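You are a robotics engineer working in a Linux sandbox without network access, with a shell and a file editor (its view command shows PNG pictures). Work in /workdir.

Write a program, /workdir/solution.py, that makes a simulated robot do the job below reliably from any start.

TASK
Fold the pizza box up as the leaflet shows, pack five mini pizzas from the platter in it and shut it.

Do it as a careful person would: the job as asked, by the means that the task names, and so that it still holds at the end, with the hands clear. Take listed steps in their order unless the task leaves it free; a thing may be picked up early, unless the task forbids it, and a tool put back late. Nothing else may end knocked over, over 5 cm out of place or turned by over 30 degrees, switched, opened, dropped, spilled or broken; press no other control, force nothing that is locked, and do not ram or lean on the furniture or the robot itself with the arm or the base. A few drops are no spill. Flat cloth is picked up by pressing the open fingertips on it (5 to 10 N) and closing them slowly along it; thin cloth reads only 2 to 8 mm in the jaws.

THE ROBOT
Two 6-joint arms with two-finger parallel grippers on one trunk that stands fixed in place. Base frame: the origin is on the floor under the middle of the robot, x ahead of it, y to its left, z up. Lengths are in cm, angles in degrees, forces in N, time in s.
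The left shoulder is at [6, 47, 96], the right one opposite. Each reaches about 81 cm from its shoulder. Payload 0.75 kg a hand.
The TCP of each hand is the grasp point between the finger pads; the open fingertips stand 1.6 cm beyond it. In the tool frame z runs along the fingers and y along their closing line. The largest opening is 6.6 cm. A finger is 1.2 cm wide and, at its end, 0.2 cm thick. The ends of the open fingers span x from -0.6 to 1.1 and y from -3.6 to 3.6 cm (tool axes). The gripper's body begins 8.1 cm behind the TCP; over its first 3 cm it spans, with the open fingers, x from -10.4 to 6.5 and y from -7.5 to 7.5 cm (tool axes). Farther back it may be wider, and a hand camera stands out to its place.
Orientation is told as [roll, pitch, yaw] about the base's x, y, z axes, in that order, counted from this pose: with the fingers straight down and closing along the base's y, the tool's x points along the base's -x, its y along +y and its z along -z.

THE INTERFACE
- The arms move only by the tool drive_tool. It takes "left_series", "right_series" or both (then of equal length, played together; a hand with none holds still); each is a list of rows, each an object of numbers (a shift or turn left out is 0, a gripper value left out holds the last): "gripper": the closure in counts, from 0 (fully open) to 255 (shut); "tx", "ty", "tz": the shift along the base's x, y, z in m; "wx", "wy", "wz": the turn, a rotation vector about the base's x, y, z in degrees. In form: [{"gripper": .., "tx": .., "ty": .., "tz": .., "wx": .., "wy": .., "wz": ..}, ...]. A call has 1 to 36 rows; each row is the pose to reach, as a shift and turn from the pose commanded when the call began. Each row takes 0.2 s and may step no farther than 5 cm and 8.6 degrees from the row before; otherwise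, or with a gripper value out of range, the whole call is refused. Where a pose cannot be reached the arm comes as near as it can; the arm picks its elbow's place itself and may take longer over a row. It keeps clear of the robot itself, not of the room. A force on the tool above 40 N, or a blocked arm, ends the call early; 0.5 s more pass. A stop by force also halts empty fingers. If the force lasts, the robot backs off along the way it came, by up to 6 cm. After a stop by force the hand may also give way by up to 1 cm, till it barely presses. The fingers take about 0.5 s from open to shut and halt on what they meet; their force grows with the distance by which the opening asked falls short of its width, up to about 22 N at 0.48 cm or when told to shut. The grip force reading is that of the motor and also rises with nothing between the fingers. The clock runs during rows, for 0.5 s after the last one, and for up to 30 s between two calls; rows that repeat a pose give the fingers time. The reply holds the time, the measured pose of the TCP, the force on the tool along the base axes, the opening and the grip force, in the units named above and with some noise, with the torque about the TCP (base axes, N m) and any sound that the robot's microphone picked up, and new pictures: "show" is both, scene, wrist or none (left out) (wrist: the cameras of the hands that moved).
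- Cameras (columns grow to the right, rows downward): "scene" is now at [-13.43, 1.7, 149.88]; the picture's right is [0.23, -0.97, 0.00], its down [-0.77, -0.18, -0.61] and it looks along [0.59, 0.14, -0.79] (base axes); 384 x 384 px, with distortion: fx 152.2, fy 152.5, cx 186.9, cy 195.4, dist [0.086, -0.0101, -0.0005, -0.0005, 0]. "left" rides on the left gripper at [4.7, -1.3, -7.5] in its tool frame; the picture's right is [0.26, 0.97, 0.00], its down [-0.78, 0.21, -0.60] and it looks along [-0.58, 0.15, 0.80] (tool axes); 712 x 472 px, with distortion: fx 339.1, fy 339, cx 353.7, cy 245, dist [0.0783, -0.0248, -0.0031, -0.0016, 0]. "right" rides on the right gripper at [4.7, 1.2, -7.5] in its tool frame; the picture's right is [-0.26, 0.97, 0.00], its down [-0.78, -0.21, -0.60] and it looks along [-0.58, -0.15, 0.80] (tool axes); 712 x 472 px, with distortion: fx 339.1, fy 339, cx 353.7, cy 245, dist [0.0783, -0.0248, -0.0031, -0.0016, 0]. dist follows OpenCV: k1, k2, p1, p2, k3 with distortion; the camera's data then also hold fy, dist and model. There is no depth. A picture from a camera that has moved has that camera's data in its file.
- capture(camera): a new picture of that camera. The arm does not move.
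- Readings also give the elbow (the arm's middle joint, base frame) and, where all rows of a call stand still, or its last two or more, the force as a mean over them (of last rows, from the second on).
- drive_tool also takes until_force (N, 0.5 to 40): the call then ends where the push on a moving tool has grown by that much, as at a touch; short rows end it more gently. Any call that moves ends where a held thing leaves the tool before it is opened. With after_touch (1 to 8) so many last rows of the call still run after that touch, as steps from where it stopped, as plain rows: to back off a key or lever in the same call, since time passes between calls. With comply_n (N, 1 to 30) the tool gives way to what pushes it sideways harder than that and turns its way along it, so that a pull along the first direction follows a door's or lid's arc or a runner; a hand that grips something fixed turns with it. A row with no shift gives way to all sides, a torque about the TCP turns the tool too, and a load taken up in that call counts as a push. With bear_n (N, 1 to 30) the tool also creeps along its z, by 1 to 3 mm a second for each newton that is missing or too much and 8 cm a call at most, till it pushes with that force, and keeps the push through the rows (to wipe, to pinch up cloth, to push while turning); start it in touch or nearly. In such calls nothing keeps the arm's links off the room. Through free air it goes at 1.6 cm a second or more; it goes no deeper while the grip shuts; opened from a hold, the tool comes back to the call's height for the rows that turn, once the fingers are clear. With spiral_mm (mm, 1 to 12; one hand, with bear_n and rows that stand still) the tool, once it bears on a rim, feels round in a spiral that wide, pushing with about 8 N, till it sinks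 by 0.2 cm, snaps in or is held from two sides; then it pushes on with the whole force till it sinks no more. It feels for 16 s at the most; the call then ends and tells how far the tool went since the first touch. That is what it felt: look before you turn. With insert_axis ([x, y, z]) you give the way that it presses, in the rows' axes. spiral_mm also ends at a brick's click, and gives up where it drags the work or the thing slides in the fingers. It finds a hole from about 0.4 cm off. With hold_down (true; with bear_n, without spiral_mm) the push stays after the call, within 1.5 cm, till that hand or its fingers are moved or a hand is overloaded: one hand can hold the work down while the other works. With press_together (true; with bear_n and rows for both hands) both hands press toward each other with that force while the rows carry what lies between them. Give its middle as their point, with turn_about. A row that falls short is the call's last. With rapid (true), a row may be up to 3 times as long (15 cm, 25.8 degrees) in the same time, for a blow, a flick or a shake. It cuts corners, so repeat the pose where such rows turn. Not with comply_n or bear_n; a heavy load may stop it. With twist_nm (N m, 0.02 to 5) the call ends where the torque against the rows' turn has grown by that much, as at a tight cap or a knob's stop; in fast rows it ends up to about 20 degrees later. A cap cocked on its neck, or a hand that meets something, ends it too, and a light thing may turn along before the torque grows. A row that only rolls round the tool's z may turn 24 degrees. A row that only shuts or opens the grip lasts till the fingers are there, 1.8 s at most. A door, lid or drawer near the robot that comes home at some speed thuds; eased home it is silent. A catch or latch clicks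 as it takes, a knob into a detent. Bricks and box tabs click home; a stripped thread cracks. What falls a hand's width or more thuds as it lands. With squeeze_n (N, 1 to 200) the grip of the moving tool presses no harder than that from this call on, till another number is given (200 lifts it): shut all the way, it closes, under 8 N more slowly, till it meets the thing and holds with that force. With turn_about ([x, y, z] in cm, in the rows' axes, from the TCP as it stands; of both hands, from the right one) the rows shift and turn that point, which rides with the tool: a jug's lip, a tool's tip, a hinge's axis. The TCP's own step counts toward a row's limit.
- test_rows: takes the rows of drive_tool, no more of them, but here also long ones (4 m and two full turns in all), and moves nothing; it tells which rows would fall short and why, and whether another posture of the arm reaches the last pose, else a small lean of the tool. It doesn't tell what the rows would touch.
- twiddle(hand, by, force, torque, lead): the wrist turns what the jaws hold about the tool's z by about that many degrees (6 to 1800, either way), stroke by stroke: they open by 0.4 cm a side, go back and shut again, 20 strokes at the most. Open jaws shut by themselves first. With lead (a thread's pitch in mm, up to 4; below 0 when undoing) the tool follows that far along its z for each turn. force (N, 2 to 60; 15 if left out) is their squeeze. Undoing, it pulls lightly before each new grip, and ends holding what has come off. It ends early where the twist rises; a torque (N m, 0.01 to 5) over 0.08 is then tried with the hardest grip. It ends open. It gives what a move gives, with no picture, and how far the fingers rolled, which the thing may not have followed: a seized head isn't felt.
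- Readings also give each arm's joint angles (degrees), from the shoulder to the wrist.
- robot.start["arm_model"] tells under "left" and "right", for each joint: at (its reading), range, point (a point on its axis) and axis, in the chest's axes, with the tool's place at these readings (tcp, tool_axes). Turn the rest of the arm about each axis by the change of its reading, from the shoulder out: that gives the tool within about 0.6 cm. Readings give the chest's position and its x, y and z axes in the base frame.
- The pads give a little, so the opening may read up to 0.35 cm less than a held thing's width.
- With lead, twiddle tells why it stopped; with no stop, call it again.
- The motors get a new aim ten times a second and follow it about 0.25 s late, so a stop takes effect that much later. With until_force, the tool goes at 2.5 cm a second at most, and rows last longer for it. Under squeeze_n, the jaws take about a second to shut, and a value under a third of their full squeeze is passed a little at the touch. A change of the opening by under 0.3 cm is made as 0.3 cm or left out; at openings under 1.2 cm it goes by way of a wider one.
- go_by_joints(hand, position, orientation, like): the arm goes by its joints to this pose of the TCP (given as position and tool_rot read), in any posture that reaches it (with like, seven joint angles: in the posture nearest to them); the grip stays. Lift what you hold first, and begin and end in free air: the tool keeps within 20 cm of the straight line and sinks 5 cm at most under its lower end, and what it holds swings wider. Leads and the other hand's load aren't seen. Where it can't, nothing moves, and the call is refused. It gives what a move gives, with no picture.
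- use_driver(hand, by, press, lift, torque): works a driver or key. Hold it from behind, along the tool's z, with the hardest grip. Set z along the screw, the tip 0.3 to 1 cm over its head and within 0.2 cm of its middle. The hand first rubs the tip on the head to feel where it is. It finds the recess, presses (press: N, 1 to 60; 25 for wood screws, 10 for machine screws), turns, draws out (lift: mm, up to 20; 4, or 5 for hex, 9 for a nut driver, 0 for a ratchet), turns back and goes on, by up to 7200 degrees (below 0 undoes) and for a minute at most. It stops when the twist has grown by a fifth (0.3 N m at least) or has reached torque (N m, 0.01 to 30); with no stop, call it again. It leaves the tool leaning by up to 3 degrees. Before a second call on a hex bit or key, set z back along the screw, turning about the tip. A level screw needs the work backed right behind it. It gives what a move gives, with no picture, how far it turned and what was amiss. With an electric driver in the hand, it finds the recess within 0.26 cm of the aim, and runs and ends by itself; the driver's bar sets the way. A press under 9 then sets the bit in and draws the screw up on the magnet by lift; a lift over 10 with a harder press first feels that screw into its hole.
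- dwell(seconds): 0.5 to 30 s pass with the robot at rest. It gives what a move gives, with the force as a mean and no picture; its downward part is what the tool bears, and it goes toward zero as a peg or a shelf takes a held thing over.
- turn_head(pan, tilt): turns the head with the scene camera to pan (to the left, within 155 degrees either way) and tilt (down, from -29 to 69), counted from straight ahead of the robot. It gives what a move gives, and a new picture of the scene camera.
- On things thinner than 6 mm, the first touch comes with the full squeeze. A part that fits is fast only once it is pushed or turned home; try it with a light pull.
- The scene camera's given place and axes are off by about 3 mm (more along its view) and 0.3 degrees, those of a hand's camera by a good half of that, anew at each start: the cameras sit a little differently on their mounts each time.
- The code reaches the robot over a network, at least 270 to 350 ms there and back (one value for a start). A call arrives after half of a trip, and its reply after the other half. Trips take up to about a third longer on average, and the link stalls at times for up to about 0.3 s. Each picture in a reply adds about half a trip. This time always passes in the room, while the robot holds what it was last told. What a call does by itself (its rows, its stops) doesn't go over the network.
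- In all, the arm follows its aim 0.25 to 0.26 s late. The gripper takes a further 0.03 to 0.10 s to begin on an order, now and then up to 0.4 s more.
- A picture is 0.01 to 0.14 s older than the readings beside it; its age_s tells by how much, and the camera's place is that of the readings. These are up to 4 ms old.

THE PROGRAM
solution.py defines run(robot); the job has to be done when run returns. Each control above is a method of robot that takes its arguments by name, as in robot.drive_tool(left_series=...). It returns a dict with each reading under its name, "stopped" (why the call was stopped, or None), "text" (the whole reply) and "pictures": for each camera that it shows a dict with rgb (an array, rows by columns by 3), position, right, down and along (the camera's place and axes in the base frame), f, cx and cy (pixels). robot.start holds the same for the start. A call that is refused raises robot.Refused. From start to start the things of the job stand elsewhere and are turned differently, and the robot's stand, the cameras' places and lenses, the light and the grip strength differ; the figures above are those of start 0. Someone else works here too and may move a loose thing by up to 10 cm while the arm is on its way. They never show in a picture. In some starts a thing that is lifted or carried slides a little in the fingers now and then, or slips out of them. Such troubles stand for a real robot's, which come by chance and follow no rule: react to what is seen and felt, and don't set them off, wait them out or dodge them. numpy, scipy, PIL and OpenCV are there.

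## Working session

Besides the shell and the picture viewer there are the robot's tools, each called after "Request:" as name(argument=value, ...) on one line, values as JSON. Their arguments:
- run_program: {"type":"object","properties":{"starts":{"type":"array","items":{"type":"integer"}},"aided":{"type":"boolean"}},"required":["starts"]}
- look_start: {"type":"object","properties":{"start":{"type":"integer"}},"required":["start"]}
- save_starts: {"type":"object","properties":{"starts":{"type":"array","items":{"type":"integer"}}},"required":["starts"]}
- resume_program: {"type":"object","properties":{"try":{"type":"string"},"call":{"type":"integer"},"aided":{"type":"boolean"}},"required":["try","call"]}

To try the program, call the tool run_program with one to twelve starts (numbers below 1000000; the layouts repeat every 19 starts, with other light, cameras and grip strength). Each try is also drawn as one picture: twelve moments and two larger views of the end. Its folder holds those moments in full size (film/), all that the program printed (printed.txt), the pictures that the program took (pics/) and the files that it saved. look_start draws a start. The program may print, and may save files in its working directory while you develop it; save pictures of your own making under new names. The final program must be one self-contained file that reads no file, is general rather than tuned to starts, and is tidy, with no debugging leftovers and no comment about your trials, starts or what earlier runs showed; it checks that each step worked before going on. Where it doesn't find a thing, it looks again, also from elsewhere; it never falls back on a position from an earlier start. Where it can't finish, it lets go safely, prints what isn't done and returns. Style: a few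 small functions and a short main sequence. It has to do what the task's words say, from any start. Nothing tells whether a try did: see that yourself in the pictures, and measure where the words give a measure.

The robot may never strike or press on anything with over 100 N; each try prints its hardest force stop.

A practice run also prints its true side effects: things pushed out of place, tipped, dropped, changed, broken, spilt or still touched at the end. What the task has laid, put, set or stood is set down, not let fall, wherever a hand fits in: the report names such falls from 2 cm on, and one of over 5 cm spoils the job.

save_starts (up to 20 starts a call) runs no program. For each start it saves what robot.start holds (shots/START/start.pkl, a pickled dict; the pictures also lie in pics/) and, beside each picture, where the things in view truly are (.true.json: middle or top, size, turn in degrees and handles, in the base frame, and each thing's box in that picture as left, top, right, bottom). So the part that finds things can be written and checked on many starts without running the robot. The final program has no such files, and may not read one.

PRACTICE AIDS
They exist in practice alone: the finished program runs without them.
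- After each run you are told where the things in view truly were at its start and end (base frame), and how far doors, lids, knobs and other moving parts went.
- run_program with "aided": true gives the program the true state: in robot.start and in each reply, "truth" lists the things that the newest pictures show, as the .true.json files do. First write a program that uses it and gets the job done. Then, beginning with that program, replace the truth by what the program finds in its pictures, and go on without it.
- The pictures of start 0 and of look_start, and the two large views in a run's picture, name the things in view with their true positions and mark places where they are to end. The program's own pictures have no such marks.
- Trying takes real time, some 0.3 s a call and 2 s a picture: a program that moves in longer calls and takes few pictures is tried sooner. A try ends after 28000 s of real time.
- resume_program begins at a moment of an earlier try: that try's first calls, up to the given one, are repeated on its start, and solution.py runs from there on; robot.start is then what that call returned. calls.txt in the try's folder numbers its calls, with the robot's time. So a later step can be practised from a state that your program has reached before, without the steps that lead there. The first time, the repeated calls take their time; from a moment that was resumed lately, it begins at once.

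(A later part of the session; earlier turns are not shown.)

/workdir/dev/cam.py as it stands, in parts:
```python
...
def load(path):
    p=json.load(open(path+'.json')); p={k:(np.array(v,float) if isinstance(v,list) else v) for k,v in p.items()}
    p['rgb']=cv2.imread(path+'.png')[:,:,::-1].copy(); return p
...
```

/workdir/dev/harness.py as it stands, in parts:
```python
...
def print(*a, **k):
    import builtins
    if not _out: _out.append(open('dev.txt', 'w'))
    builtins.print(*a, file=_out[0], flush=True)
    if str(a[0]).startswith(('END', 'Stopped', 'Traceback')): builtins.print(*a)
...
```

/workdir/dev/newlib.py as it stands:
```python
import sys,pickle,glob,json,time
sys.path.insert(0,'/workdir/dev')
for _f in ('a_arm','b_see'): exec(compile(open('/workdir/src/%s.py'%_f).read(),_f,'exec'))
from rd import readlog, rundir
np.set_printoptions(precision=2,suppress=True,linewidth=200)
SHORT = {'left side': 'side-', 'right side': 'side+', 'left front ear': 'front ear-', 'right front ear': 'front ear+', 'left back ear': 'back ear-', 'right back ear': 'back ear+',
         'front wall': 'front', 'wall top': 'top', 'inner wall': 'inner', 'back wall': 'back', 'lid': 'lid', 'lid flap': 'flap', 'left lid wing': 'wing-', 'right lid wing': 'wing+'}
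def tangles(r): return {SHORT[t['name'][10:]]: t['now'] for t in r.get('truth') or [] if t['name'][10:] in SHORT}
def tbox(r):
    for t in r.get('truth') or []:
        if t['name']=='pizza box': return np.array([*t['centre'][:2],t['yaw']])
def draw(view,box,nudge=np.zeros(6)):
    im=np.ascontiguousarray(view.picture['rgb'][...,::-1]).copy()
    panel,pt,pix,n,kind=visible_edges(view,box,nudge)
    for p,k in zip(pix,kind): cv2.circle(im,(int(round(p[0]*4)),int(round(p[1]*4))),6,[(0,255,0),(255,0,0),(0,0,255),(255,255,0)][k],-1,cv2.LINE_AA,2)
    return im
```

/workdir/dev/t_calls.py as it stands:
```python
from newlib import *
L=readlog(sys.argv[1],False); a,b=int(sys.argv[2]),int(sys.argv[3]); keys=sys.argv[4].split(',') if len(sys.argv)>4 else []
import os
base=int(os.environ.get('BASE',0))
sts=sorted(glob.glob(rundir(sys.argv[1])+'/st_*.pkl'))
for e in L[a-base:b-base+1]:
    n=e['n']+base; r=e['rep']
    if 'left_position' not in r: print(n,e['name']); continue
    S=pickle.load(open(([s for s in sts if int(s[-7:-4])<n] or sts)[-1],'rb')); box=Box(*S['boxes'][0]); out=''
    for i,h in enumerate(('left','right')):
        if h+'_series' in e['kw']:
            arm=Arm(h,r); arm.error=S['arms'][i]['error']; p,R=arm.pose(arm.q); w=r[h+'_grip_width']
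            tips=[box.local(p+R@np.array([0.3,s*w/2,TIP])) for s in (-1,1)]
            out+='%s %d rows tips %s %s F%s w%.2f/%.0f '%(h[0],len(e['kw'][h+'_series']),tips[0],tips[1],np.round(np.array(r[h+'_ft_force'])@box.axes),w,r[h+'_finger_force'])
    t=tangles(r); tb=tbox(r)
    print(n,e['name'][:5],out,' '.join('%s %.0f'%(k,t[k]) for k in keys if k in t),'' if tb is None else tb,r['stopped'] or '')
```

```bash
cd /workdir; for r in 022 023 024 025; do echo "== $r"; grep -n -i "roll\|tuck\|grasp\|wall up\|press\|click" runs/${r}_start12/printed.txt | cut -c1-260 | tail -22; done
```

```text
== 022
11:11 grasp | l [9.76 4.44 1.41] e[ 0.27 -0.01  0.33] F[ 5 -2 13] w0.2/23| box [ 0.1 -0.5  0.1] -2 t0 bear+:75 bear-:84 fear+:88 fear-:73 front:35 inner:1 side+:92 top:1
14:13 wall up | r [  0.   -10.93   9.06] e[ 0.   -0.03 -0.11] F[-6 -7  1] w4.3/0| box [-0.1 -0.5  0.1] -1 t0 bear+:75 bear-:84 fear+:89 fear-:87 front:84 inner:4 side+:92 top:4
15:14 roll 88 20 | r [-0.04 -9.52  9.03] e[-0.04  0.02 -0.09] F[-5 -8  0] w4.3/0| box [-0.1 -0.5  0.1] -1 t0 bear+:75 fear+:90 fear-:92 front:90 inner:6 side+:92 side-:69 top:7
16:15 roll 88 50 | r [-0.03 -7.57  8.12] e[-0.03 -0.07  0.03] F[-5 -8  4] w4.4/0| box [-0.1 -0.5  0.1] -1 t0 bear+:75 fear+:90 fear-:100 front:91 inner:13 side+:92 side-:69 top:30
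17:16 roll 88 70 | r [-0.04 -6.56  6.91] e[-0.04  0.06  0.06] F[-5 -8  6] w4.4/0| box [-0.1 -0.5  0.1] -1 t0 bear+:75 fear+:90 fear-:111 front:91 inner:13 side+:92 side-:73 top:53
18:17 roll 88 82 | r [-0.04 -6.14  6.19] e[-0.04  0.06  0.16] F[-6 -8  8] w4.9/0| box [-0.1 -0.5  0.1] -1 t0 bear+:75 fear+:90 fear-:117 front:91 inner:13 side+:92 side-:79 top:64
20:18 ungrasp | l [7.59 4.54 7.89] e[ 0.07 -0.04 -0.07] F[ 1 -1 -4] w5.0/0| box [-0.1 -0.4  0.1] -1 t0 bear+:75 fear+:90 fear-:118 front:90 inner:13 side+:92 side-:79 top:66
22:20 grasp | l [-9.78  4.6   1.04] e[-0.28  0.14 -0.04] F[ 0 -1  9] w0.2/23| box [-0.3 -0.4  0.1] 0 t0 bear-:84 fear+:90 fear-:90 front:90 inner:10 side+:88 side-:92 top:69
24:21 roll 88 95 | r [ 0.04 -6.04  4.95] e[ 0.04  0.05 -0.08] F[-6 -4  6] w4.9/1| box [-0.1 -0.5  0.1] -1 t0 bear-:84 fear+:90 fear-:90 front:90 inner:10 side+:89 side-:92 top:85
25:22 roll 88 110 | r [ 0.03 -6.26  3.96] e[ 0.03 -0.03 -0.05] F[-7 -5  7] w4.6/1| box [-0.1 -0.5  0.1] -1 t0 bear-:84 fear+:90 fear-:90 front:90 inner:13 side+:90 side-:92 top:97
26:23 roll 89 122 | r [ 0.11 -6.41  3.31] e[0.11 0.01 0.05] F[-7 -5  7] w4.3/1| box [-0.1 -0.5  0.1] -1 t0 bear-:84 fear+:90 fear-:90 front:90 inner:23 side+:90 side-:92 top:98
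28:24 roll 90 135 | r [ 0.21 -6.78  2.7 ] e[0. 0. 0.] F[4 5 4] w3.6/2| box [-0.1 -0.6  0.1] -1 t0 bear-:84 fear+:90 fear-:90 front:90 inner:34 side+:90 side-:92 top:98
30:25 roll 90 150 | r [ 0.19 -7.28  2.39] e[0. 0. 0.] F[-2 -2  2] w3.0/2| box [-0.1 -0.6  0.2] -1 t0 bear-:84 fear+:90 fear-:90 front:90 inner:45 side+:90 side-:92 top:97
31:26 roll 90 165 | r [ 0.3  -7.87  2.14] e[0.3  0.33 0.57] F[-4 -4  9] w2.2/7| box [ 0.  -0.5  0.2] -1 t0 bear-:84 fear+:90 fear-:90 front:90 inner:58 side+:90 side-:92 top:98
32:27 roll 90 180 | r [ 0.22 -7.99  2.1 ] e[0.22 0.7  0.71] F[-3 -2  8] w2.1/22| box [-0.1 -0.6  0.1] -1 t0 bear-:84 fear+:90 fear-:90 front:90 inner:59 side+:90 side-:92 top:98
36:31 ungrasp | l [-7.89  4.8   7.74] e[-0.1   0.19 -0.16] F[ 1  0 -4] w5.0/0| box [-0.2 -1.   0.2] -3 t0 bear+:74 bear-:84 fear-:76 front:52 inner:32 side+:72 side-:74 top:57
38:MARK rolled 34
== 023
1:1 roll 88 95 | r [ 0.05 -6.06  4.94] e[ 0.05  0.03 -0.09] F[-5 -4  5] w4.9/1| box [-0.1 -0.5  0.1] -1 t0 bear+:75 fear+:90 fear-:90 front:90 inner:10 side+:89 side-:92 top:85
2:2 roll 89 120 | r [ 0.17 -6.42  3.46] e[ 0.17 -0.07  0.09] F[-5 -4  6] w4.4/2| box [-0.1 -0.5  0.1] -1 t0 bear+:75 fear+:90 fear-:90 front:90 inner:21 side+:90 side-:92 top:98
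3:3 roll 90 130 | r [ 0.17 -6.8   2.92] e[ 0.17 -0.05  0.17] F[-6 -5  8] w3.7/1| box [-0.1 -0.6  0.1] -1 t0 bear+:75 fear+:90 fear-:90 front:90 inner:32 side+:90 side-:92 top:98
5:5 tuck 1.8 15 3.2 | r [ 0.13 -7.19  2.77] e[0.13 0.03 0.15] F[7 6 1] w3.2/6| box [-0.1 -0.6  0.1] -2 t0 bear+:74 fear+:90 fear-:90 front:90 inner:38 side+:90 side-:92 top:98
7:7 tuck 1.8 16 2.6 | r [ 0.18 -7.79  2.76] e[0.18 0.04 0.25] F[ 5  5 -4] w2.6/5| box [ 0.  -0.5  0.2] -1 t0 bear+:74 fear+:90 fear-:90 front:89 inner:50 side+:90 side-:92 top:96
9:9 tuck 1.8 16 2.1 | r [ 0.19 -8.41  2.58] e[ 0.19 -0.02  0.23] F[ 8  9 -1] w1.9/6| box [ 0.  -0.5  0.2] -1 t0 bear+:74 fear+:90 fear-:90 front:89 inner:61 side+:90 side-:92 top:97
10:10 tuck 1.8 14 1.5 | r [ 0.1  -8.49  2.57] e[0.1  0.19 0.36] F[-7 -8  9] w1.9/14| box [-0.1 -0.6  0.2] -2 t0 bear+:74 fear+:90 fear-:90 front:89 inner:62 side+:90 side-:92 top:97
11:11 tuck 1.8 10 0.0 | r [ 0.1  -8.51  2.58] e[0.1  0.51 0.55] F[-6 -5  8] w1.8/23| box [-0.1 -0.6  0.1] -2 t0 bear+:74 fear+:90 fear-:90 front:89 inner:62 side+:90 side-:92 top:97
12:12 tuck 1.8 5 0.0 | r [ 0.11 -8.39  2.57] e[0.11 0.51 0.64] F[-6 -7 10] w1.8/23| box [-0.1 -0.6  0.1] -2 t0 bear+:74 fear+:90 fear-:90 front:89 inner:62 side+:90 side-:92 top:97
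13:13 tuck 1.8 0 0.0 | r [ 0.12 -8.36  2.49] e[0.12 0.51 0.69] F[-6 -8  9] w1.8/22| box [-0.1 -0.6  0.1] -2 t0 bear+:74 fear+:90 fear-:90 front:89 inner:62 side+:90 side-:92 top:97
14:14 tuck 1.2 0 0.0 | r [ 0.21 -8.26  2.45] e[0.21 0.59 1.25] F[ -9 -10  19] w1.9/11| box [ 0.  -0.6  0.1] -2 t0 bear+:74 fear+:90 fear-:90 front:89 inner:62 side+:90 side-:92 top:96
15:15 tuck 1.2 0 3.0 | r [-0.07 -7.19  1.06] e[-0.07 -0.02 -0.14] F[-7 -8  3] w3.0/1| box [ 0.  -0.6  0.2] -2 t0 bear+:74 fear+:90 fear-:90 front:89 inner:57 side+:90 side-:92 top:96
16:16 tuck 8.0 0 3.0 | r [-0.12 -7.21  7.79] e[-0.12 -0.06 -0.21] F[ 1  0 -4] w3.1/0| box [ 0.1 -0.5  0.3] -1 t1 bear+:74 fear+:74 fear-:89 front:52 inner:35 side+:72 side-:92 top:57
17:17 ungrasp | l [-7.9   4.79  7.63] e[-0.18  0.15 -0.26] F[ 0  0 -5] w5.0/0| box [ 0.1 -0.5  0.2] -1 t0 bear+:74 fear+:74 fear-:76 front:52 inner:35 side+:72 side-:74 top:57
19:MARK rolled 20
== 024
1:1 roll 88 95 | r [ 0.05 -6.06  4.94] e[ 0.05  0.03 -0.09] F[-5 -4  5] w4.9/1| box [-0.1 -0.5  0.1] -1 t0 bear+:75 fear-:90 front:90 inner:10 side+:89 side-:92 top:85
2:2 roll 89 120 | r [ 0.18 -6.4   3.46] e[ 0.18 -0.04  0.08] F[-6 -4  7] w4.4/1| box [-0.1 -0.5  0.1] -1 t0 bear+:75 fear-:90 front:90 inner:21 side+:90 side-:92 top:98
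3:3 roll 90 130 | r [ 0.19 -6.76  2.91] e[ 0.19 -0.11  0.13] F[-7 -5  8] w3.9/1| box [-0.1 -0.5  0.1] -1 t0 bear+:75 fear-:90 front:90 inner:32 side+:90 side-:92 top:98
5:5 tuck 1.9 5 3.0 | r [ 0.26 -7.17  2.3 ] e[0.26 0.05 0.13] F[-6 -8  6] w3.0/2| box [-0.1 -0.6  0.1] -1 t0 bear+:74 fear-:90 front:90 inner:46 side+:90 side-:92 top:98
6:6 tuck 2.0 -12 3.0 | r [ 0.21 -7.5   1.59] e[0.21 0.31 0.26] F[-4 -8  6] w2.9/1| box [-0.1 -0.6  0.1] -1 t0 bear+:74 fear-:90 front:90 inner:57 side+:90 side-:92 top:98
7:7 tuck 2.0 -12 0.0 | r [ 0.24 -7.97  1.65] e[0.24 0.13 0.26] F[-5 -8  7] w2.3/23| box [-0.1 -0.6  0.2] -1 t0 bear+:74 fear-:90 front:90 inner:79 side+:90 side-:92 top:84
8:8 tuck 2.0 -6 0.0 | r [ 0.42 -9.11  1.93] e[ 0.42 -0.25  0.11] F[ 9 11 -3] w0.9/23| box [ 0.  -0.4  0.1] -1 t0 bear+:74 fear-:90 front:90 inner:111 side+:90 side-:92 top:69
9:9 tuck 2.0 0 0.0 | r [ 0.07 -9.35  1.95] e[ 0.07 -0.07 -0.05] F[ 8 10 -3] w0.8/23| box [-0.1 -0.6  0.2] -2 t0 bear+:74 fear-:90 front:90 inner:112 side+:89 side-:92 top:68
10:10 tuck 2.0 5 0.0 | r [-0.   -9.32  1.98] e[-0.   -0.04 -0.11] F[ 8  9 -3] w0.9/24| box [-0.2 -0.7  0.2] -2 t0 bear+:74 fear-:90 front:90 inner:112 side+:89 side-:92 top:68
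11:11 tuck 2.0 10 0.0 | r [-0.03 -9.32  2.01] e[-0.03 -0.04 -0.17] F[ 6  9 -1] w1.1/23| box [-0.2 -0.7  0.2] -2 t0 bear+:74 fear-:90 front:90 inner:112 side+:89 side-:92 top:66
12:12 tuck 2.0 15 0.0 | r [-0.03 -9.1   2.17] e[-0.03 -0.01 -0.16] F[ 6  9 -4] w1.3/23| box [-0.2 -0.7  0.2] -2 t0 bear+:74 fear-:90 front:90 inner:111 side+:89 side-:92 top:62
13:13 tuck 2.0 5 0.0 | r [ 0.18 -9.16  1.95] e[ 0.18 -0.19 -0.16] F[-6 -8  5] w1.0/23| box [ 0.  -0.6  0.2] -2 t0 bear+:74 fear-:90 front:90 inner:108 side+:89 side-:92 top:70
14:14 tuck 2.0 0 0.0 | r [ 0.22 -9.21  1.85] e[ 0.22 -0.05 -0.15] F[-6 -9  4] w0.9/23| box [ 0.  -0.6  0.2] -2 t0 bear+:74 fear-:90 front:90 inner:108 side+:89 side-:92 top:70
15:15 tuck 2.0 -6 0.0 | r [ 0.13 -9.4   1.81] e[ 0.13  0.13 -0.08] F[-6 -7  4] w0.9/23| box [-0.1 -0.7  0.2] -2 t0 bear+:74 fear-:90 front:90 inner:109 side+:88 side-:92 top:71
16:16 tuck 2.0 -12 0.0 | r [ 0.09 -9.31  1.76] e[0.09 0.39 0.02] F[-5 -7  3] w1.1/23| box [-0.1 -0.7  0.2] -2 t0 bear+:74 fear-:90 front:90 inner:109 side+:88 side-:92 top:71
17:17 tuck 2.0 0 0.0 | r [ 0.05 -9.41  1.75] e[ 0.05 -0.21 -0.25] F[ 7  8 -3] w0.8/24| box [-0.1 -0.7  0.2] -2 t0 bear+:74 fear-:90 front:90 inner:111 side+:88 side-:92 top:69
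18:18 tuck 1.9 0 3.0 | r [-0.05 -7.32  1.47] e[-0.05 -0.14 -0.43] F[-4 -8  1] w3.0/4| box [-0.1 -0.7  0.2] -2 t0 bear+:74 fear-:90 front:88 inner:87 side+:88 side-:92 top:66
19:19 tuck 8.0 0 3.0 | r [-0.03 -7.32  7.88] e[-0.03 -0.05 -0.12] F[ 2  2 -5] w2.9/0| box [ 0.1 -0.6  0.3] -1 t1 back:1 bear+:74 fear-:90 front:53 inner:58 side+:82 side-:92 top:50
20:20 ungrasp | l [-7.88  4.82  7.61] e[-0.11  0.2  -0.27] F[ 1  0 -4] w5.0/0| box [ 0.1 -0.6  0.2] -1 t0 bear+:74 fear-:80 front:52 inner:57 side+:80 side-:81 top:50
22:MARK rolled 23
== 025
1:1 roll 88 95 | r [ 0.05 -6.06  4.94] e[ 0.05  0.03 -0.09] F[-5 -4  5] w4.9/1| box [-0.1 -0.5  0.1] -1 t0 bear+:75 fear-:90 front:90 inner:10 side+:89 side-:92 top:85
2:2 roll 89 120 | r [ 0.18 -6.4   3.46] e[ 0.18 -0.04  0.08] F[-6 -4  7] w4.4/1| box [-0.1 -0.5  0.1] -1 t0 bear+:75 fear-:90 front:90 inner:21 side+:90 side-:92 top:98
3:3 roll 90 130 | r [ 0.19 -6.76  2.91] e[ 0.19 -0.11  0.13] F[-7 -5  8] w3.9/1| box [-0.1 -0.5  0.1] -1 t0 bear+:75 fear-:90 front:90 inner:32 side+:90 side-:92 top:98
5:5 tuck 1.9 5 3.0 | r [ 0.26 -7.17  2.3 ] e[0.26 0.05 0.13] F[-6 -8  6] w3.0/2| box [-0.1 -0.6  0.1] -1 t0 bear+:74 fear-:90 front:90 inner:46 side+:90 side-:92 top:98
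6:6 tuck 2.0 -12 3.0 | r [ 0.21 -7.5   1.59] e[0.21 0.31 0.26] F[-4 -8  6] w2.9/1| box [-0.1 -0.6  0.1] -1 t0 bear+:74 fear-:90 front:90 inner:57 side+:90 side-:92 top:98
7:7 tuck 2.0 -12 0.0 | r [ 0.24 -7.97  1.65] e[0.24 0.13 0.26] F[-5 -8  7] w2.3/23| box [-0.1 -0.6  0.2] -1 t0 bear+:74 fear-:90 front:90 inner:79 side+:90 side-:92 top:84
8:8 tuck 2.0 -6 0.0 | r [ 0.42 -9.11  1.93] e[ 0.42 -0.25  0.11] F[ 9 11 -3] w0.9/23| box [ 0.  -0.4  0.1] -1 t0 bear+:74 fear-:90 front:90 inner:111 side+:90 side-:92 top:69
9:9 tuck 2.0 0 0.0 | r [ 0.07 -9.35  1.95] e[ 0.07 -0.07 -0.05] F[ 8 10 -3] w0.8/23| box [-0.1 -0.6  0.2] -2 t0 bear+:74 fear-:90 front:90 inner:112 side+:89 side-:92 top:68
12:11 press 6 | r [-0.03 -9.41  1.84] e[-0.03 -0.17 -0.16] F[-5 -4 14] w0.9/8| box [-0.2 -0.7  0.2] -2 t0 bear+:74 fear-:90 front:90 inner:101 side+:89 side-:92 top:79
13:12 press 12 | r [-0.05 -9.46  1.04] e[-0.05 -0.22 -0.86] F[1 2 9] w0.9/7| box [-0.2 -0.8  0.2] -2 t0 bear+:74 fear-:90 front:90 inner:100 side+:89 side-:92 top:80 heard: click, click
14:13 press 16 | r [-0.11 -9.44  0.77] e[-0.11 -0.23 -0.93] F[ 0  0 12] w0.9/7| box [-0.2 -0.8  0.2] -2 t0 bear+:74 fear-:90 front:90 inner:100 side+:89 side-:92 top:80
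15:14 press 18 | r [-0.15 -9.43  0.47] e[-0.14 -0.21 -0.93] F[ 2  2 14] w0.9/7| box [-0.2 -0.8  0.2] -2 t0 bear+:74 fear-:90 front:90 inner:100 side+:89 side-:92 top:80
32:16 tuck 1.9 0 3.0 | r [ 0.08 -7.1   2.1 ] e[0.08 0.07 0.2 ] F[-3 -5 -2] w3.0/0| box [ 0.  -0.6  0.2] -2 t0 bear+:74 fear-:90 front:90 inner:99 side+:89 side-:92 top:80
33:17 tuck 8.0 0 3.0 | r [-0.02 -7.15  7.85] e[-0.02  0.02 -0.15] F[ 1  2 -3] w3.0/0| box [ 0.  -0.5  0.2] -1 t0 bear+:74 fear-:90 front:90 inner:99 side+:89 side-:92 top:80
34:18 ungrasp | l [-7.78  4.67  7.64] e[ 0.    0.05 -0.24] F[-1  0 -4] w5.0/0| box [ 0.  -0.5  0.2] -1 t0 bear+:74 fear-:90 front:90 inner:99 side+:89 side-:92 top:80
36:MARK rolled 21
```

```bash
cd /workdir; ls runs/042_start12/film runs/036_start12/film; cat dev/show.sh; cat dev/mont.py; ls tmp | head -50
```

```text
runs/036_start12/film:
00_705s.png
01_705s.png
02_720s.png
03_720s.png
04_768s.png
05_768s.png
06_769s.png
07_769s.png
08_790s.png
09_790s.png
10_790s.png
11_790s.png

runs/042_start12/film:
00_142s.png
01_158s.png
02_181s.png
03_204s.png
04_228s.png
05_254s.png
06_283s.png
07_319s.png
08_356s.png
09_400s.png
10_444s.png
11_460s.png
#!/bin/bash
cut -c1-220 /workdir/runs/$1*/printed.txt | sed -E "s/($2)[+-]?:-?[0-9]+ ?//g"
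import sys,cv2,numpy as np,os
# mont.py out cols scale flip files...
out,cols,scale,flip=sys.argv[1],int(sys.argv[2]),float(sys.argv[3]),int(sys.argv[4])
ims=[]
for f in sys.argv[5:]:
    im=cv2.imread(f)
    if flip and 'scene' not in f and 'film' not in f: im=im[::-1,::-1].copy()
    im=cv2.resize(im,None,fx=scale,fy=scale,interpolation=cv2.INTER_AREA if scale<1 else cv2.INTER_CUBIC)
    cv2.putText(im,os.path.basename(f)[:-4],(4,14),0,0.5,(0,255,255),1)
    ims.append(im)
H=max(i.shape[0] for i in ims);W=max(i.shape[1] for i in ims)
rows=(len(ims)+cols-1)//cols
M=np.zeros((rows*H,cols*W,3),np.uint8)
for k,im in enumerate(ims): M[k//cols*H:k//cols*H+im.shape[0],k%cols*W:k%cols*W+im.shape[1]]=im
cv2.imwrite(out,M)
a.png
all.png
an2.pkl
m.png
o.png
prog.py
tr00.png
tr01.png
tr02.png
tr03.png
tr04.png
tr05.png
tr06.png
tr07.png
tr08.png
tr09.png
tr10.png
tr11.png
tr12.png
tr13.png
tr14.png
tr15.png
tr16.png
tr17.png
tr18.png
tr19.png
tr20.png
tr21.png
tr22.png
tr23.png
tr24.png
tr25.png
tr26.png
tr27.png
tr28.png
tr29.png
tr30.png
tr31.png
tr32.png
tr33.png
tr34.png
x.py
```

```bash
cd /workdir; head -14 runs/041_start12/dev.txt | cut -c1-200; echo; cut -c1-230 runs/040_start12/dev.txt | head -70
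```

```text
== raise_sides at #53
#62 165s once (41.7 6.1 1) err 0.22 0.57 0.6 [53 0.34][97 0.71] | side+ 1/1
#71 188s once (41.9 6.0 1) err 0.15 0.61 0.6 [55 0.33][103 0.73] | side+ 1/1
#78 208s once (41.9 6.0 1) err 0.06 0.51 0.8 [56 0.62] | side+ 2/2
#87 230s once (41.9 6.1 1) err 0.11 0.57 0.8 [51 0.33][95 0.81] | side+ 12/12
#95 254s push_over (42.0 6.1 1) err 0.25 0.53 1.0 [78 0.45] | inner 0/4 side- 75/75
#101 272s push_over (41.9 6.2 3) err 0.39 0.52 0.8 [41 0.66] | inner 0/4 side+ 75/71 fe+ -7/-1 be+ -7/-1
== tuck_ears at #101
#107 290s tuck (41.9 6.3 3) err 0.38 0.59 0.7 [54 0.56] | inner 0/4 side+ 75/71 fe+ -7/-1 be+ 93/93
#115 309s tuck (41.6 6.3 2) err 0.02 0.64 0.1 [70 0.29][127 0.58] | inner 0/4 be- 95/90 fe+ -7/-1
#128 345s tuck (41.7 6.3 2) err 0.13 0.57 0.4 [88 0.19][106 0.51] | fe- 67/74 be- 95/90
#134 362s tuck (41.9 6.3 2) err 0.26 0.64 -0.1 [50 0.51] | fe- 67/74 be- 95/90 fe+ 75/72
== raise_front at #134
#144 388s push_over (41.5 6.3 2) err -0.06 0.60 0.1 [46 0.08][28 0.02][95 0.45] | front 40/37 inner 0/7 fe- 67/74 be- 95/90 side+ 74/67

== raise_sides at #53
0.0 [8.36 6.86 0.38] [14.9   6.78  0.12] e [-0.    0.29 -0.07] [ 0.6 -0.2 -0.7] F [-5.  2. 21.] w 6.55/6.60/0 side+ 0.0 [41.5  5.5  0. ]
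1.0 [8.47 6.85 0.34] [14.48  6.81  0.2 ] e [ 0.12  0.29 -0.15] [ 0.6  0.4 -0.4] F [13. -3. 27.] w 6.01/5.71/5 side+ 1.1 [41.6  5.5  0. ]
2.0 [8.41 6.85 0.37] [14.42  6.81  0.47] e [ 0.07  0.3  -0.13] [ 0.2  0.4 -0.4] F [12. -3. 26.] w 6.01/5.70/5 side+ 4.0 [41.6  5.5  0. ]
2.1 [8.39 6.86 0.37] [14.37  6.84  0.87] e [ 0.07  0.32 -0.15] [ 0.3  0.5 -0.2] F [10. -2. 28.] w 6.01/5.68/6 side+ 8.9 [41.6  5.5  0. ]
2.2 [8.39 6.85 0.36] [14.29  6.85  1.24] e [-0.04  0.32 -0.19] [0.4 0.7 0. ] F [ 8.  1. 29.] w 5.97/5.65/6 side+ 13.2 [41.5  5.5  0. ]
2.3 [8.39 6.85 0.38] [13.8   6.89  1.56] e [-0.21  0.34 -0.23] [0.3 0.9 0.6] F [ 4.  2. 31.] w 5.54/5.61/0 side+ 0.0 [41.5  5.5  0. ]
2.4 [8.38 6.83 0.4 ] [13.71  6.88  1.91] e [-0.17  0.32 -0.25] [0.2 1.3 0.6] F [ 4.  3. 32.] w 5.54/5.57/0 side+ 0.0 [41.5  5.5  0. ]
2.5 [8.32 6.83 0.41] [13.5   6.88  2.27] e [-0.2   0.33 -0.27] [0.1 1.3 0.6] F [ 2.  3. 33.] w 5.50/5.52/0 side+ 0.0 [41.6  5.5  0. ]
2.6 [8.35 6.81 0.42] [13.3   6.85  2.63] e [-0.15  0.3  -0.27] [0.5 1.1 0.7] F [ 3.  3. 31.] w 5.42/5.46/0 side+ 0.0 [41.6  5.5  0. ]
2.7 [8.33 6.79 0.43] [13.08  6.82  2.96] e [-0.14  0.27 -0.28] [0.6 1.2 0.7] F [ 2.  2. 34.] w 5.38/5.40/0 side+ 0.0 [41.6  5.5  0. ]
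3.0 [8.39 6.74 6.51] [14.03  6.75  9.63] e [-0.01  0.21 -0.11] [0.4 0.2 0.3] F [ 0. -0. -5.] w 6.44/6.60/0 side+ 0.0 [41.6  5.5  0. ]
END [41.6  5.5  0. ] wing- 0 lid -0 be- 0 flap -0 back 0 wing+ 0 inner 4 fe- 0
```

```bash
cd /workdir; cut -c1-200 runs/039_start12/dev.txt | head -30; cat tmp/x.py | tail -25
```

```text
== lay_out at #0
#5 0s search (41.5 6.5 0) err 1.40 -0.10 1.0  | 
    misfit l0.8 l0.4 l0.1 l0.8 l0.4 l0.4 r0.5 r0.3 r0.4 r0.7 r0.5 r0.4
    misfit l0.3 l0.2 l0.3 l0.4 l0.4 l0.3 r0.1 r0.3 r0.3 r0.6 r0.4 r0.3
#31 0s calibrated z 74.10 (40.2 7.2 -0) err 0.12 0.57 0.7  | 
    left [-0.04 -0.11  0.18 -1.99  1.16 -2.33] [ 0.1  -0.21  0.03] [ 0.03 -0.07  0.03  0.02 -0.12] [1.06 0.85 1.01 0.9 ]
    right [ 0.14 -0.14 -0.26  1.83 -1.82 -2.52] [0.04 0.07 0.07] [ 0.04  0.05 -0.02  0.01 -0.04] [1.18 0.55 0.98 0.95]
#37 97s slide (41.5 6.1 0) err 0.06 0.55 0.4 [98 0.38] | 
== raise_sides at #38
#45 120s once (41.6 6.1 1) err 0.17 0.59 0.6 [99 0.58] | top 9/6 inner 0/4
#53 143s once (41.6 6.1 1) err 0.11 0.58 0.7 [105 0.70] | side- 14/14
#60 163s once (41.8 6.0 1) err 0.19 0.59 0.7 [56 0.60] | side+ -1/0
#67 182s once (41.8 6.0 1) err 0.14 0.57 0.7 [56 0.61] | side+ -0/0
#74 201s once (41.9 5.9 1) err 0.14 0.55 0.8 [56 0.61] | side+ -1/0
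#81 220s once (41.9 5.9 1) err 0.15 0.53 0.8 [53 0.48] | side+ -0/0
Stopped: could not fold the side+. Not done: raise sides, tuck ears, raise front, roll front, raise lid, pack, shut.
END [41.8  5.4  0. ] wing- 0 lid 0 be- 0 flap 0 back -0 wing+ 0 inner 4 side- 14
    tips = [bench.box.local(p + R @ np.array([0.3, s * w / 2, TIP])) for s in (-1, 1)]
    print(what, *tips, 'e', (p + R[:, 2] * TIP - pg - Rg[:, 2] * TIP) @ bench.box.axes, np.round(np.degrees(rotvec(R @ Rg.T)) @ bench.box.axes, 1), 'F', np.round(np.array(reply[arm.name + '_ft_force']) @ bench.box.axes),
          'w %.2f/%.2f/%.0f' % (w, arm.gap, reply[arm.name + '_finger_force']), ' '.join('%s %.1f' % (_ab(k), a[k]) for k in keys if k in a), *b)
def stepwise(bench, arm, keys, chunk, stages=None):
    k = 0
    while bench.todo[arm]:
        plan, options = bench.todo[arm].pop(0)
        n = chunk if stages is None or k in stages else len(plan)
        for i in range(0, len(plan), n):
            probe(bench, arm, '%d.%d' % (k, i), keys, bench.rig.play(arm, plan[i:i + n], **options))
        k += 1
def roll_front(bench):
    K = ['front', 'top', 'inner', 'side-', 'side+', 'front ear-', 'front ear+']
    def clamp(side):
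        bench.begin(bench.left, (clamping(side, lean) for lean in leans(25))); bench.go_on(bench.left)
    def some(count, chunk):
        rest = bench.todo[bench.right][count:]; del bench.todo[bench.right][count:]
        stepwise(bench, bench.right, K, chunk); bench.todo[bench.right] = rest
    angles = bench.box.angles
    clamp(1)
    bench.begin(bench.right, (rolling(angles['front'] - 3, angles['top'] + angles['inner'], lean) for lean in leans(5)))
    bench.go_on(bench.right); some(1, 4)
    clamp(-1)
    some(1, 3); some(1, 8); some(2, 4)
STEPS = [roll_front]
```

```bash
cd /workdir/dev; BASE=53 python3 t_calls.py 041 54 87 side+ | grep "drive l" | cut -c1-170
```

```text
54 drive l 11 rows tips [8.44 6.73 7.28] [15.02  6.75  7.  ] F[-9.  5.  0.] w6.59/0  side+ 0 [41.5  5.5  0. ] 
55 drive l 12 rows tips [8.45 6.81 0.37] [14.99  6.75  0.11] F[-1. -0. 25.] w6.55/0  side+ 0 [41.5  5.5  0. ] 
56 drive l 8 rows tips [8.47 6.81 0.34] [14.44  6.8   0.2 ] F[12. -2. 27.] w5.97/12  side+ 1 [41.6  5.5  0. ] 
57 drive l 8 rows tips [8.34 6.76 0.43] [12.96  6.8   2.89] F[-1.  4. 33.] w5.23/0  side+ 1 [41.6  5.5  0. ] 
58 drive l 14 rows tips [8.31 6.69 6.46] [14.09  6.71  9.63] F[ 1.  1. -5.] w6.59/0  side+ 1 [41.5  5.5  0. ] 
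59 drive l 10 rows tips [ 1.44  9.   14.71] [ 5.45 14.24 14.7 ] F[ 7. -4. -3.] w6.59/0  side+ 1 [41.5  5.5  0. ] 
60 drive l 1 rows tips [ 1.39  9.04 14.69] [ 5.39 14.27 14.68] F[ 6. -4. -1.] w6.59/0  side+ 1 [41.5  5.5  0. ] 
61 drive l 4 rows tips [-0.74  6.75 20.37] [ 1.27 13.02 20.38] F[ 1. -2. -4.] w6.59/0  side+ 1 [41.5  5.5  0. ] 
62 drive l 1 rows tips [-0.74  6.77 20.43] [ 1.27 13.05 20.45] F[ 1. -0. -3.] w6.59/0  side+ 1 [41.5  5.5  0. ] 
63 drive l 13 rows tips [8.27 6.75 7.37] [14.85  6.77  7.09] F[-9.  5.  0.] w6.59/0  side+ 1 [41.5  5.5  0. ] 
64 drive l 12 rows tips [8.23 6.88 0.38] [14.74  6.81  0.1 ] F[-4.  2. 25.] w6.51/0  side+ 1 [41.5  5.5  0. ] 
65 drive l 8 rows tips [8.42 6.89 0.35] [14.46  6.83  0.21] F[11. -2. 28.] w6.04/11  side+ 2 [41.7  5.5  0. ] 
66 drive l 7 rows tips [8.3  6.85 0.41] [13.19  6.89  2.55] F[ 3.  3. 32.] w5.34/0  side+ 1 [41.7  5.5  0. ] 
67 drive l 14 rows tips [8.33 6.61 6.66] [14.29  6.62  9.47] F[ 1. -1. -4.] w6.59/0  side+ 1 [41.7  5.4  0. ] 
68 drive l 10 rows tips [ 1.52  9.11 14.78] [ 5.5  14.37 14.78] F[ 6. -4. -2.] w6.59/0  side+ 1 [41.7  5.4  0. ] 
69 drive l 1 rows tips [ 1.5   9.14 14.76] [ 5.47 14.39 14.77] F[ 7. -4. -3.] w6.59/0  side+ 1 [41.7  5.4  0. ] 
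70 drive l 4 rows tips [-0.83  6.67 20.37] [ 1.14 12.96 20.38] F[ 1. -1. -4.] w6.59/0  side+ 1 [41.7  5.4  0. ] 
71 drive l 1 rows tips [-0.8   6.69 20.42] [ 1.17 12.98 20.43] F[ 0. -0. -4.] w6.59/0  side+ 1 [41.7  5.4  0. ] 
72 drive l 13 rows tips [8.26 6.71 7.4 ] [14.84  6.73  7.12] F[-8.  4.  1.] w6.59/0  side+ 1 [41.7  5.4  0. ] 
73 drive l 12 rows tips [8.35 6.73 0.35] [14.82  6.7   0.08] F[-6.  2. 27.] w6.47/0  side+ 1 [41.7  5.5  0. ] 
74 drive l 8 rows tips [8.47 6.74 0.35] [14.44  6.71  0.23] F[12. -3. 27.] w5.97/11  side+ 3 [41.8  5.5  0. ] 
75 drive l 7 rows tips [8.35 6.73 0.41] [13.13  6.78  2.53] F[ 5.  1. 30.] w5.23/0  side+ 2 [41.8  5.5  0. ] 
76 drive l 14 rows tips [8.36 6.69 6.41] [14.3   6.7   9.18] F[ 1. -1. -5.] w6.55/0  side+ 2 [41.8  5.5  0. ] 
77 drive l 10 rows tips [ 1.54  9.13 14.68] [ 5.51 14.34 14.69] F[ 5. -4. -2.] w6.55/0  side+ 2 [41.8  5.5  0. ] 
78 drive l 1 rows tips [ 1.44  9.21 14.64] [ 5.41 14.42 14.65] F[ 5. -3. -2.] w6.55/0  side+ 2 [41.8  5.5  0. ] 
79 drive l 10 rows tips [8.31 6.72 7.42] [14.85  6.72  7.14] F[-9.  6.  1.] w6.55/0  side+ 2 [41.8  5.5  0. ] 
80 drive l 12 rows tips [8.44 6.72 0.36] [14.99  6.7   0.1 ] F[-1. -1. 24.] w6.55/0  side+ 2 [41.8  5.5  0. ] 
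81 drive l 8 rows tips [8.48 6.73 0.35] [14.45  6.73  0.23] F[14. -4. 26.] w5.97/12  side+ 4 [41.8  5.5  0. ] 
82 drive l 7 rows tips [8.37 6.71 0.44] [13.55  6.74  2.78] F[ 7. -0. 30.] w5.69/7  side+ 36 [41.8  5.5  0. ] 
83 drive l 14 rows tips [8.39 6.71 6.53] [14.37  6.74  9.3 ] F[ 0. -0. -4.] w6.59/0  side+ 12 [41.8  5.5  0. ] 
84 drive l 10 rows tips [ 1.52  9.25 14.72] [ 5.54 14.48 14.72] F[ 6. -4. -2.] w6.59/0  side+ 12 [41.8  5.5  0. ] 
85 drive l 1 rows tips [ 1.53  9.28 14.72] [ 5.53 14.51 14.72] F[ 5. -3. -3.] w6.59/0  side+ 12 [41.8  5.5  0. ] 
86 drive l 4 rows tips [-0.76  6.75 20.34] [ 1.23 13.03 20.34] F[ 0. -0. -4.] w6.59/0  side+ 12 [41.8  5.5  0. ] 
87 drive l 1 rows tips [-0.73  6.77 20.39] [ 1.27 13.05 20.4 ] F[ 1. -1. -4.] w6.59/0  side+ 12 [41.8  5.5  0. ] 
```

```bash
cd /workdir/dev; python3 t_calls.py 039_start12 39 53 side-,top,inner | grep "drive" | cut -c1-170; sed -n 109,142p prim.py; grep -n "curl" ../runs/027_start12/printed.txt | cut -c1-120 | head -30
```

```text
39 drive r 12 rows tips [  0.36 -20.66   7.25] [  0.34 -14.08   7.52] F[-4. -4.  1.] w6.59/0  side- 0 top 0 inner 0 [41.4  5.5  0. ] 
40 drive r 12 rows tips [  0.47 -20.7    0.28] [  0.48 -14.12   0.57] F[ 3.  3. 29.] w6.59/0  side- 0 top 0 inner 0 [41.4  5.5  0. ] 
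41 drive r 8 rows tips [  0.39 -20.22   0.39] [  0.45 -14.21   0.55] F[-1. -8. 24.] w6.01/4  side- 0 top 1 inner 0 [41.4  5.4  0. ] 
42 drive r 10 rows tips [  0.34 -18.8    3.83] [  0.43 -14.13   0.65] F[ -4. -12.  26.] w5.66/8  side- 0 top 24 inner 21 [41.4  5.4  0. ] 
43 drive r 14 rows tips [  0.43 -19.54  10.55] [  0.42 -14.18   6.79] F[ 1.  2. -3.] w6.55/0  side- 0 top 6 inner 4 [41.4  5.5  0. ] 
44 drive r 13 rows tips [ -3.05 -23.57  14.78] [ -7.76 -19.01  14.76] F[ 5.  5. -2.] w6.55/0  side- 0 top 6 inner 4 [41.4  5.5  0. ] 
45 drive r 1 rows tips [ -3.14 -23.66  14.72] [ -7.83 -19.09  14.72] F[ 4.  7. -1.] w6.55/0  side- 0 top 6 inner 4 [41.4  5.5  0. ] 
46 drive r 9 rows tips [-12.41 -41.21  26.25] [-12.35 -34.67  26.27] F[5. 3. 0.] w6.55/0  inner 4 [41.4  5.5  0. ] 
47 drive l 16 rows tips [-15.05   4.56   7.2 ] [-8.46  4.57  7.45] F[-3.  6.  1.] w6.59/0  side- 0 top 6 [41.4  5.5  0. ] 
48 drive l 12 rows tips [-15.06   4.62  -0.  ] [-8.47  4.51  0.3 ] F[ 2. -4. 24.] w6.59/0  side- 0 top 6 [41.4  5.5  0. ] 
49 drive l 8 rows tips [-14.48   4.67   0.15] [-8.51  4.52  0.3 ] F[-5. -1. 21.] w5.97/7  side- 2 top 6 [41.4  5.5  0. ] 
50 drive l 8 rows tips [-13.43   4.67   3.  ] [-8.45  4.53  0.33] F[-7.  0. 22.] w5.66/6  side- 39 top 6 [41.4  5.5  0. ] 
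51 drive l 14 rows tips [-14.11   4.5    9.59] [-8.35  4.53  6.4 ] F[ 1. -1. -5.] w6.59/0  side- 14 top 6 [41.5  5.5  0. ] 
52 drive l 10 rows tips [-16.84   9.44  14.71] [-11.44  13.21  14.7 ] F[ 4. -5. -1.] w6.59/0  side- 14 [41.5  5.5  0. ] 
53 drive l 1 rows tips [-16.84   9.49  14.67] [-11.44  13.26  14.68] F[ 5. -4. -2.] w6.59/0  side- 14 [41.5  5.5  0. ] 
def curl(D, a, name, h, d, e, Ln, gam, top=178, phimax=36, sq=9, press=28, th0=None, every=6, ff=5):
    box = D.upd(); th0 = np.radians(max(D.ang(name), 0) if th0 is None else th0); d3 = v3(d)
    face = lambda r, th: r * np.array([np.cos(th), np.sin(th)]) + 0.15 * np.array([np.sin(th), -np.cos(th)]) - [0, 0.15]
    E = face(Ln, th0); ain = min(6.15 - E[0], Ln + 0.5); E[0] += ain; fm = np.radians(phimax)
    phi0 = max(np.radians(-2.5), np.arctan2(E[1], E[0]) - np.arcsin(min(max(Ln - ain * np.sin(fm), 0.8) / np.hypot(*E), 1)))
    off = E[1] * np.cos(phi0) - E[0] * np.sin(phi0); way = []; r = None
    for th in np.arange(th0, np.radians(top) + 0.01, np.radians(5)):
        if r is None:
            E = face(Ln, th) + [ain, 0]; phi = max([np.arctan2(E[1], E[0]) - np.arcsin(min(off / np.hypot(*E), 1))] + [w[0] for w in way])
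            if phi > fm:
                phi = fm
                if th - phi < np.radians(58): break
            gap = E @ [np.cos(phi), np.sin(phi)]
            if th - phi > np.pi / 2: r = ain * np.sin(phi)
        if r is not None:
            P = face(r, th) + [ain, 0]; phi, gap = np.arctan2(P[1], P[0]), np.hypot(*P)
            if (face(Ln, th) + [ain, 0]) @ [np.cos(phi), np.sin(phi)] < 0.3: break
        way.append((phi, gap, np.degrees(th)))
    c = np.array([*h, 0.3]) - d3 * ain
    def pose(phi, gap, cmd, z=0.0, f=0.0, g=0.0):
        R, k = orient(box, d, e, np.degrees(phi), gam); a.side = k
        return put(box, c + UP * z - d3 * 0.1, R, low(R, gap, -k), cmd) + Fb(box, -f * UP - d3 * g)
    print('   plan a %.1f off %.1f phi0 %.0f r %s end %.0f' % (ain, off, np.degrees(phi0), r, way[-1][2]))
    D.fly({a: pose(phi0, 6.55, 6.6, 7)[:3]}, 'above')
    D.go(a, [pose(phi0, 6.55, 6.6, 1), pose(phi0, 6.55, 6.6), pose(phi0, 6.55, 6.6, 0, press)], 'down')
    P = lambda phi, gap, th: pose(phi, gap - 0.1, gap - 0.45, 0, press, ff)
    D.go(a, [P(*way[0])] * 3, 'squeeze', squeeze_n=sq)
    for i in range(1, len(way), every):
        part = way[i:i + every]
        D.go(a, [P(*w) for w in part], 'curl th%.0f phi%.0f g%.1f' % (part[-1][2], np.degrees(part[-1][0]), part[-1][1]), squeeze_n=sq if part[0][2] - np.degrees(part[0][0]) < 50 else 200)
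    phi, g = way[-1][:2]; f1 = max(phi, np.radians(22)) if r else phi
    D.go(a, [pose(x, y, y, 0, 6) for x, y in zip(np.linspace(phi, f1, 5), np.linspace(g, 6.55, 5))] + [pose(f1, 6.55, 6.6, 0.5), pose(f1, 6.55, 6.6, 4)], 'open', squeeze_n=200)
    print('   rest', name, D.ang(name))

5:4 curl th62 phi14 g5.3 | l [-0.21 36.62  1.48] e[-0.22 -0.15 -0.12] F[-1  5 21] w4.9/0| box [-0.  -0.5  0.1] -1 t0 fea
6:5 curl th92 phi30 g4.2 | l [-0.14 34.98  2.05] e[-0.14 -0.2  -0.27] F[ 1  5 21] w3.6/0| box [-0.  -0.5  0.2] -1 t0 fea
7:6 curl th122 phi36 g2.4 | l [-0.15 33.53  1.49] e[-0.15 -0.04 -0.23] F[ 1  6 20] w2.0/0| box [-0.  -0.5  0.2] -1 t0 fe
8:7 curl th147 phi30 g1.6 | l [-0.11 32.99  0.94] e[-0.11 -0.03 -0.18] F[ 3  4 24] w1.2/4| box [-0.  -0.5  0.2] -1 t0 fe
15:12 curl th111 phi33 g4.7 | l [-0.25 33.49  2.61] e[-0.25 -0.1  -0.23] F[ 0  5 22] w4.3/0| box [-0.  -0.5  0.2] -1 t0 
16:13 curl th141 phi31 g3.1 | l [-0.15 32.21  1.72] e[-0.16 -0.08 -0.17] F[ 2  3 27] w2.7/0| box [-0.  -0.5  0.1] -1 t0 
17:14 curl th171 phi11 g2.1 | l [-0.17 31.29  0.65] e[-0.17 -0.44 -0.05] F[ 2  2 28] w1.8/2| box [-0.  -0.5  0.2] -1 t0 
18:15 curl th176 phi5 g2.0 | l [-0.16 31.41  0.67] e[-0.16 -0.28  0.2 ] F[-1  4 35] w1.8/4| box [-0.  -0.5  0.2] -1 t0 f
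25:20 curl th62 phi13 g5.3 | l [-11.74  25.96   1.44] e[-0.08 -0.04 -0.12] F[-5 -1 20] w5.2/3| box [-0.  -0.5  0.2] -1 t
26:21 curl th92 phi28 g4.2 | l [-10.11  25.92   1.96] e[-0.1  -0.08 -0.25] F[-6 -2 21] w3.6/0| box [-0.  -0.5  0.2] -1 t
27:22 curl th122 phi36 g2.5 | l [-8.55 25.91  1.52] e[-0.16 -0.09 -0.24] F[-7  0 23] w2.1/0| box [-0.  -0.5  0.2] -1 t0 
28:23 curl th147 phi30 g1.7 | l [-7.91 25.9   0.94] e[-0.1  -0.1  -0.19] F[-2 -2 26] w1.2/1| box [-0.  -0.5  0.2] -1 t0 
35:28 curl th112 phi33 g4.5 | l [-8.33 26.08  2.4 ] e[ 0.06  0.08 -0.29] F[-5 -1 21] w3.9/0| box [-0.1 -0.4  0.2] -1 t0 
36:29 curl th142 phi30 g3.0 | l [-7.18 26.04  1.55] e[-0.01  0.04 -0.22] F[-1 -2 26] w2.5/0| box [-0.1 -0.4  0.2] -1 t0 
37:30 curl th172 phi10 g2.0 | l [-6.62 26.06  0.56] e[ 0.07  0.06 -0.09] F[ 0 -2 24] w1.7/0| box [-0.1 -0.4  0.2] -1 t0 
38:31 curl th177 phi4 g2.0 | l [-6.74 26.07  0.6 ] e[-0.07  0.07  0.17] F[-5  0 34] w1.7/5| box [-0.1 -0.4  0.2] -1 t0 b
45:36 curl th49 phi16 g5.6 | l [12.19 26.31  1.7 ] e[-0.11  0.31 -0.16] F[ 5  2 29] w5.5/7| box [ 0.  -0.5  0.2] -1 t0 b
49:MARK curled 38
```

```bash
cd /workdir; python3 dev/mont.py tmp/m.png 3 1.3 0 shots/0/pics/000_scene.png shots/7/pics/000_scene.png shots/26/pics/000_scene.png shots/9/pics/000_scene.png shots/13/pics/000_scene.png shots/6/pics/000_scene.png; python3 - <<'E'
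import json,glob
for n in list(range(19))+[19,26,38,45]:
    T=json.load(open('/workdir/shots/%d/pics/000_scene.true.json'%n))['things']
    print(n,[(t['name'][:7],[round(x) for x in (t.get('centre') or t.get('top'))[:2]],round(t.get('yaw',0))) for t in T if t['name'] not in('mini pizza',) and not t['name'].startswith('pizza box') or t['name']=='pizza box'], sum(t['name']=='mini pizza' for t in T))
E
```

```text
0 [('pizza b', [34, 33], 31), ('platter', [48, -4], -135)] 5
1 [('pizza b', [37, 9], -14)] 5
2 [('pizza b', [36, 12], -23), ('platter', [41, -31], 39)] 5
3 [('pizza b', [46, 7], 10), ('platter', [48, -27], -94)] 5
4 [('pizza b', [40, 6], -21), ('platter', [46, -32], 95)] 5
5 [('pizza b', [42, 12], -5), ('platter', [47, -30], -79)] 5
6 [('pizza b', [47, 15], -12), ('platter', [52, -28], 66)] 5
7 [('pizza b', [30, 18], -175), ('platter', [41, -34], 87)] 5
8 [('pizza b', [44, 5], 6), ('platter', [39, -35], 141)] 5
9 [('pizza b', [38, 3], -27)] 5
10 [('pizza b', [39, 8], 4)] 5
11 [('pizza b', [46, 2], -3), ('platter', [42, -34], -17)] 5
12 [('pizza b', [40, 7], -1)] 5
13 [('pizza b', [41, 10], 18)] 5
14 [('pizza b', [45, 11], 7), ('platter', [44, -33], -4)] 5
15 [('pizza b', [36, 2], -1)] 5
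16 [('pizza b', [34, 5], 2), ('platter', [43, -36], -167)] 5
17 [('pizza b', [35, 9], -4), ('platter', [46, -30], -86)] 5
18 [('pizza b', [42, 7], -22), ('platter', [40, -38], -34)] 5
19 [('pizza b', [34, 33], 31), ('platter', [48, -4], -135)] 5
26 [('pizza b', [30, 18], -175), ('platter', [41, -34], 87)] 5
38 [('pizza b', [34, 33], 31), ('platter', [48, -4], -135)] 5
45 [('pizza b', [30, 18], -175), ('platter', [41, -34], 87)] 5
```

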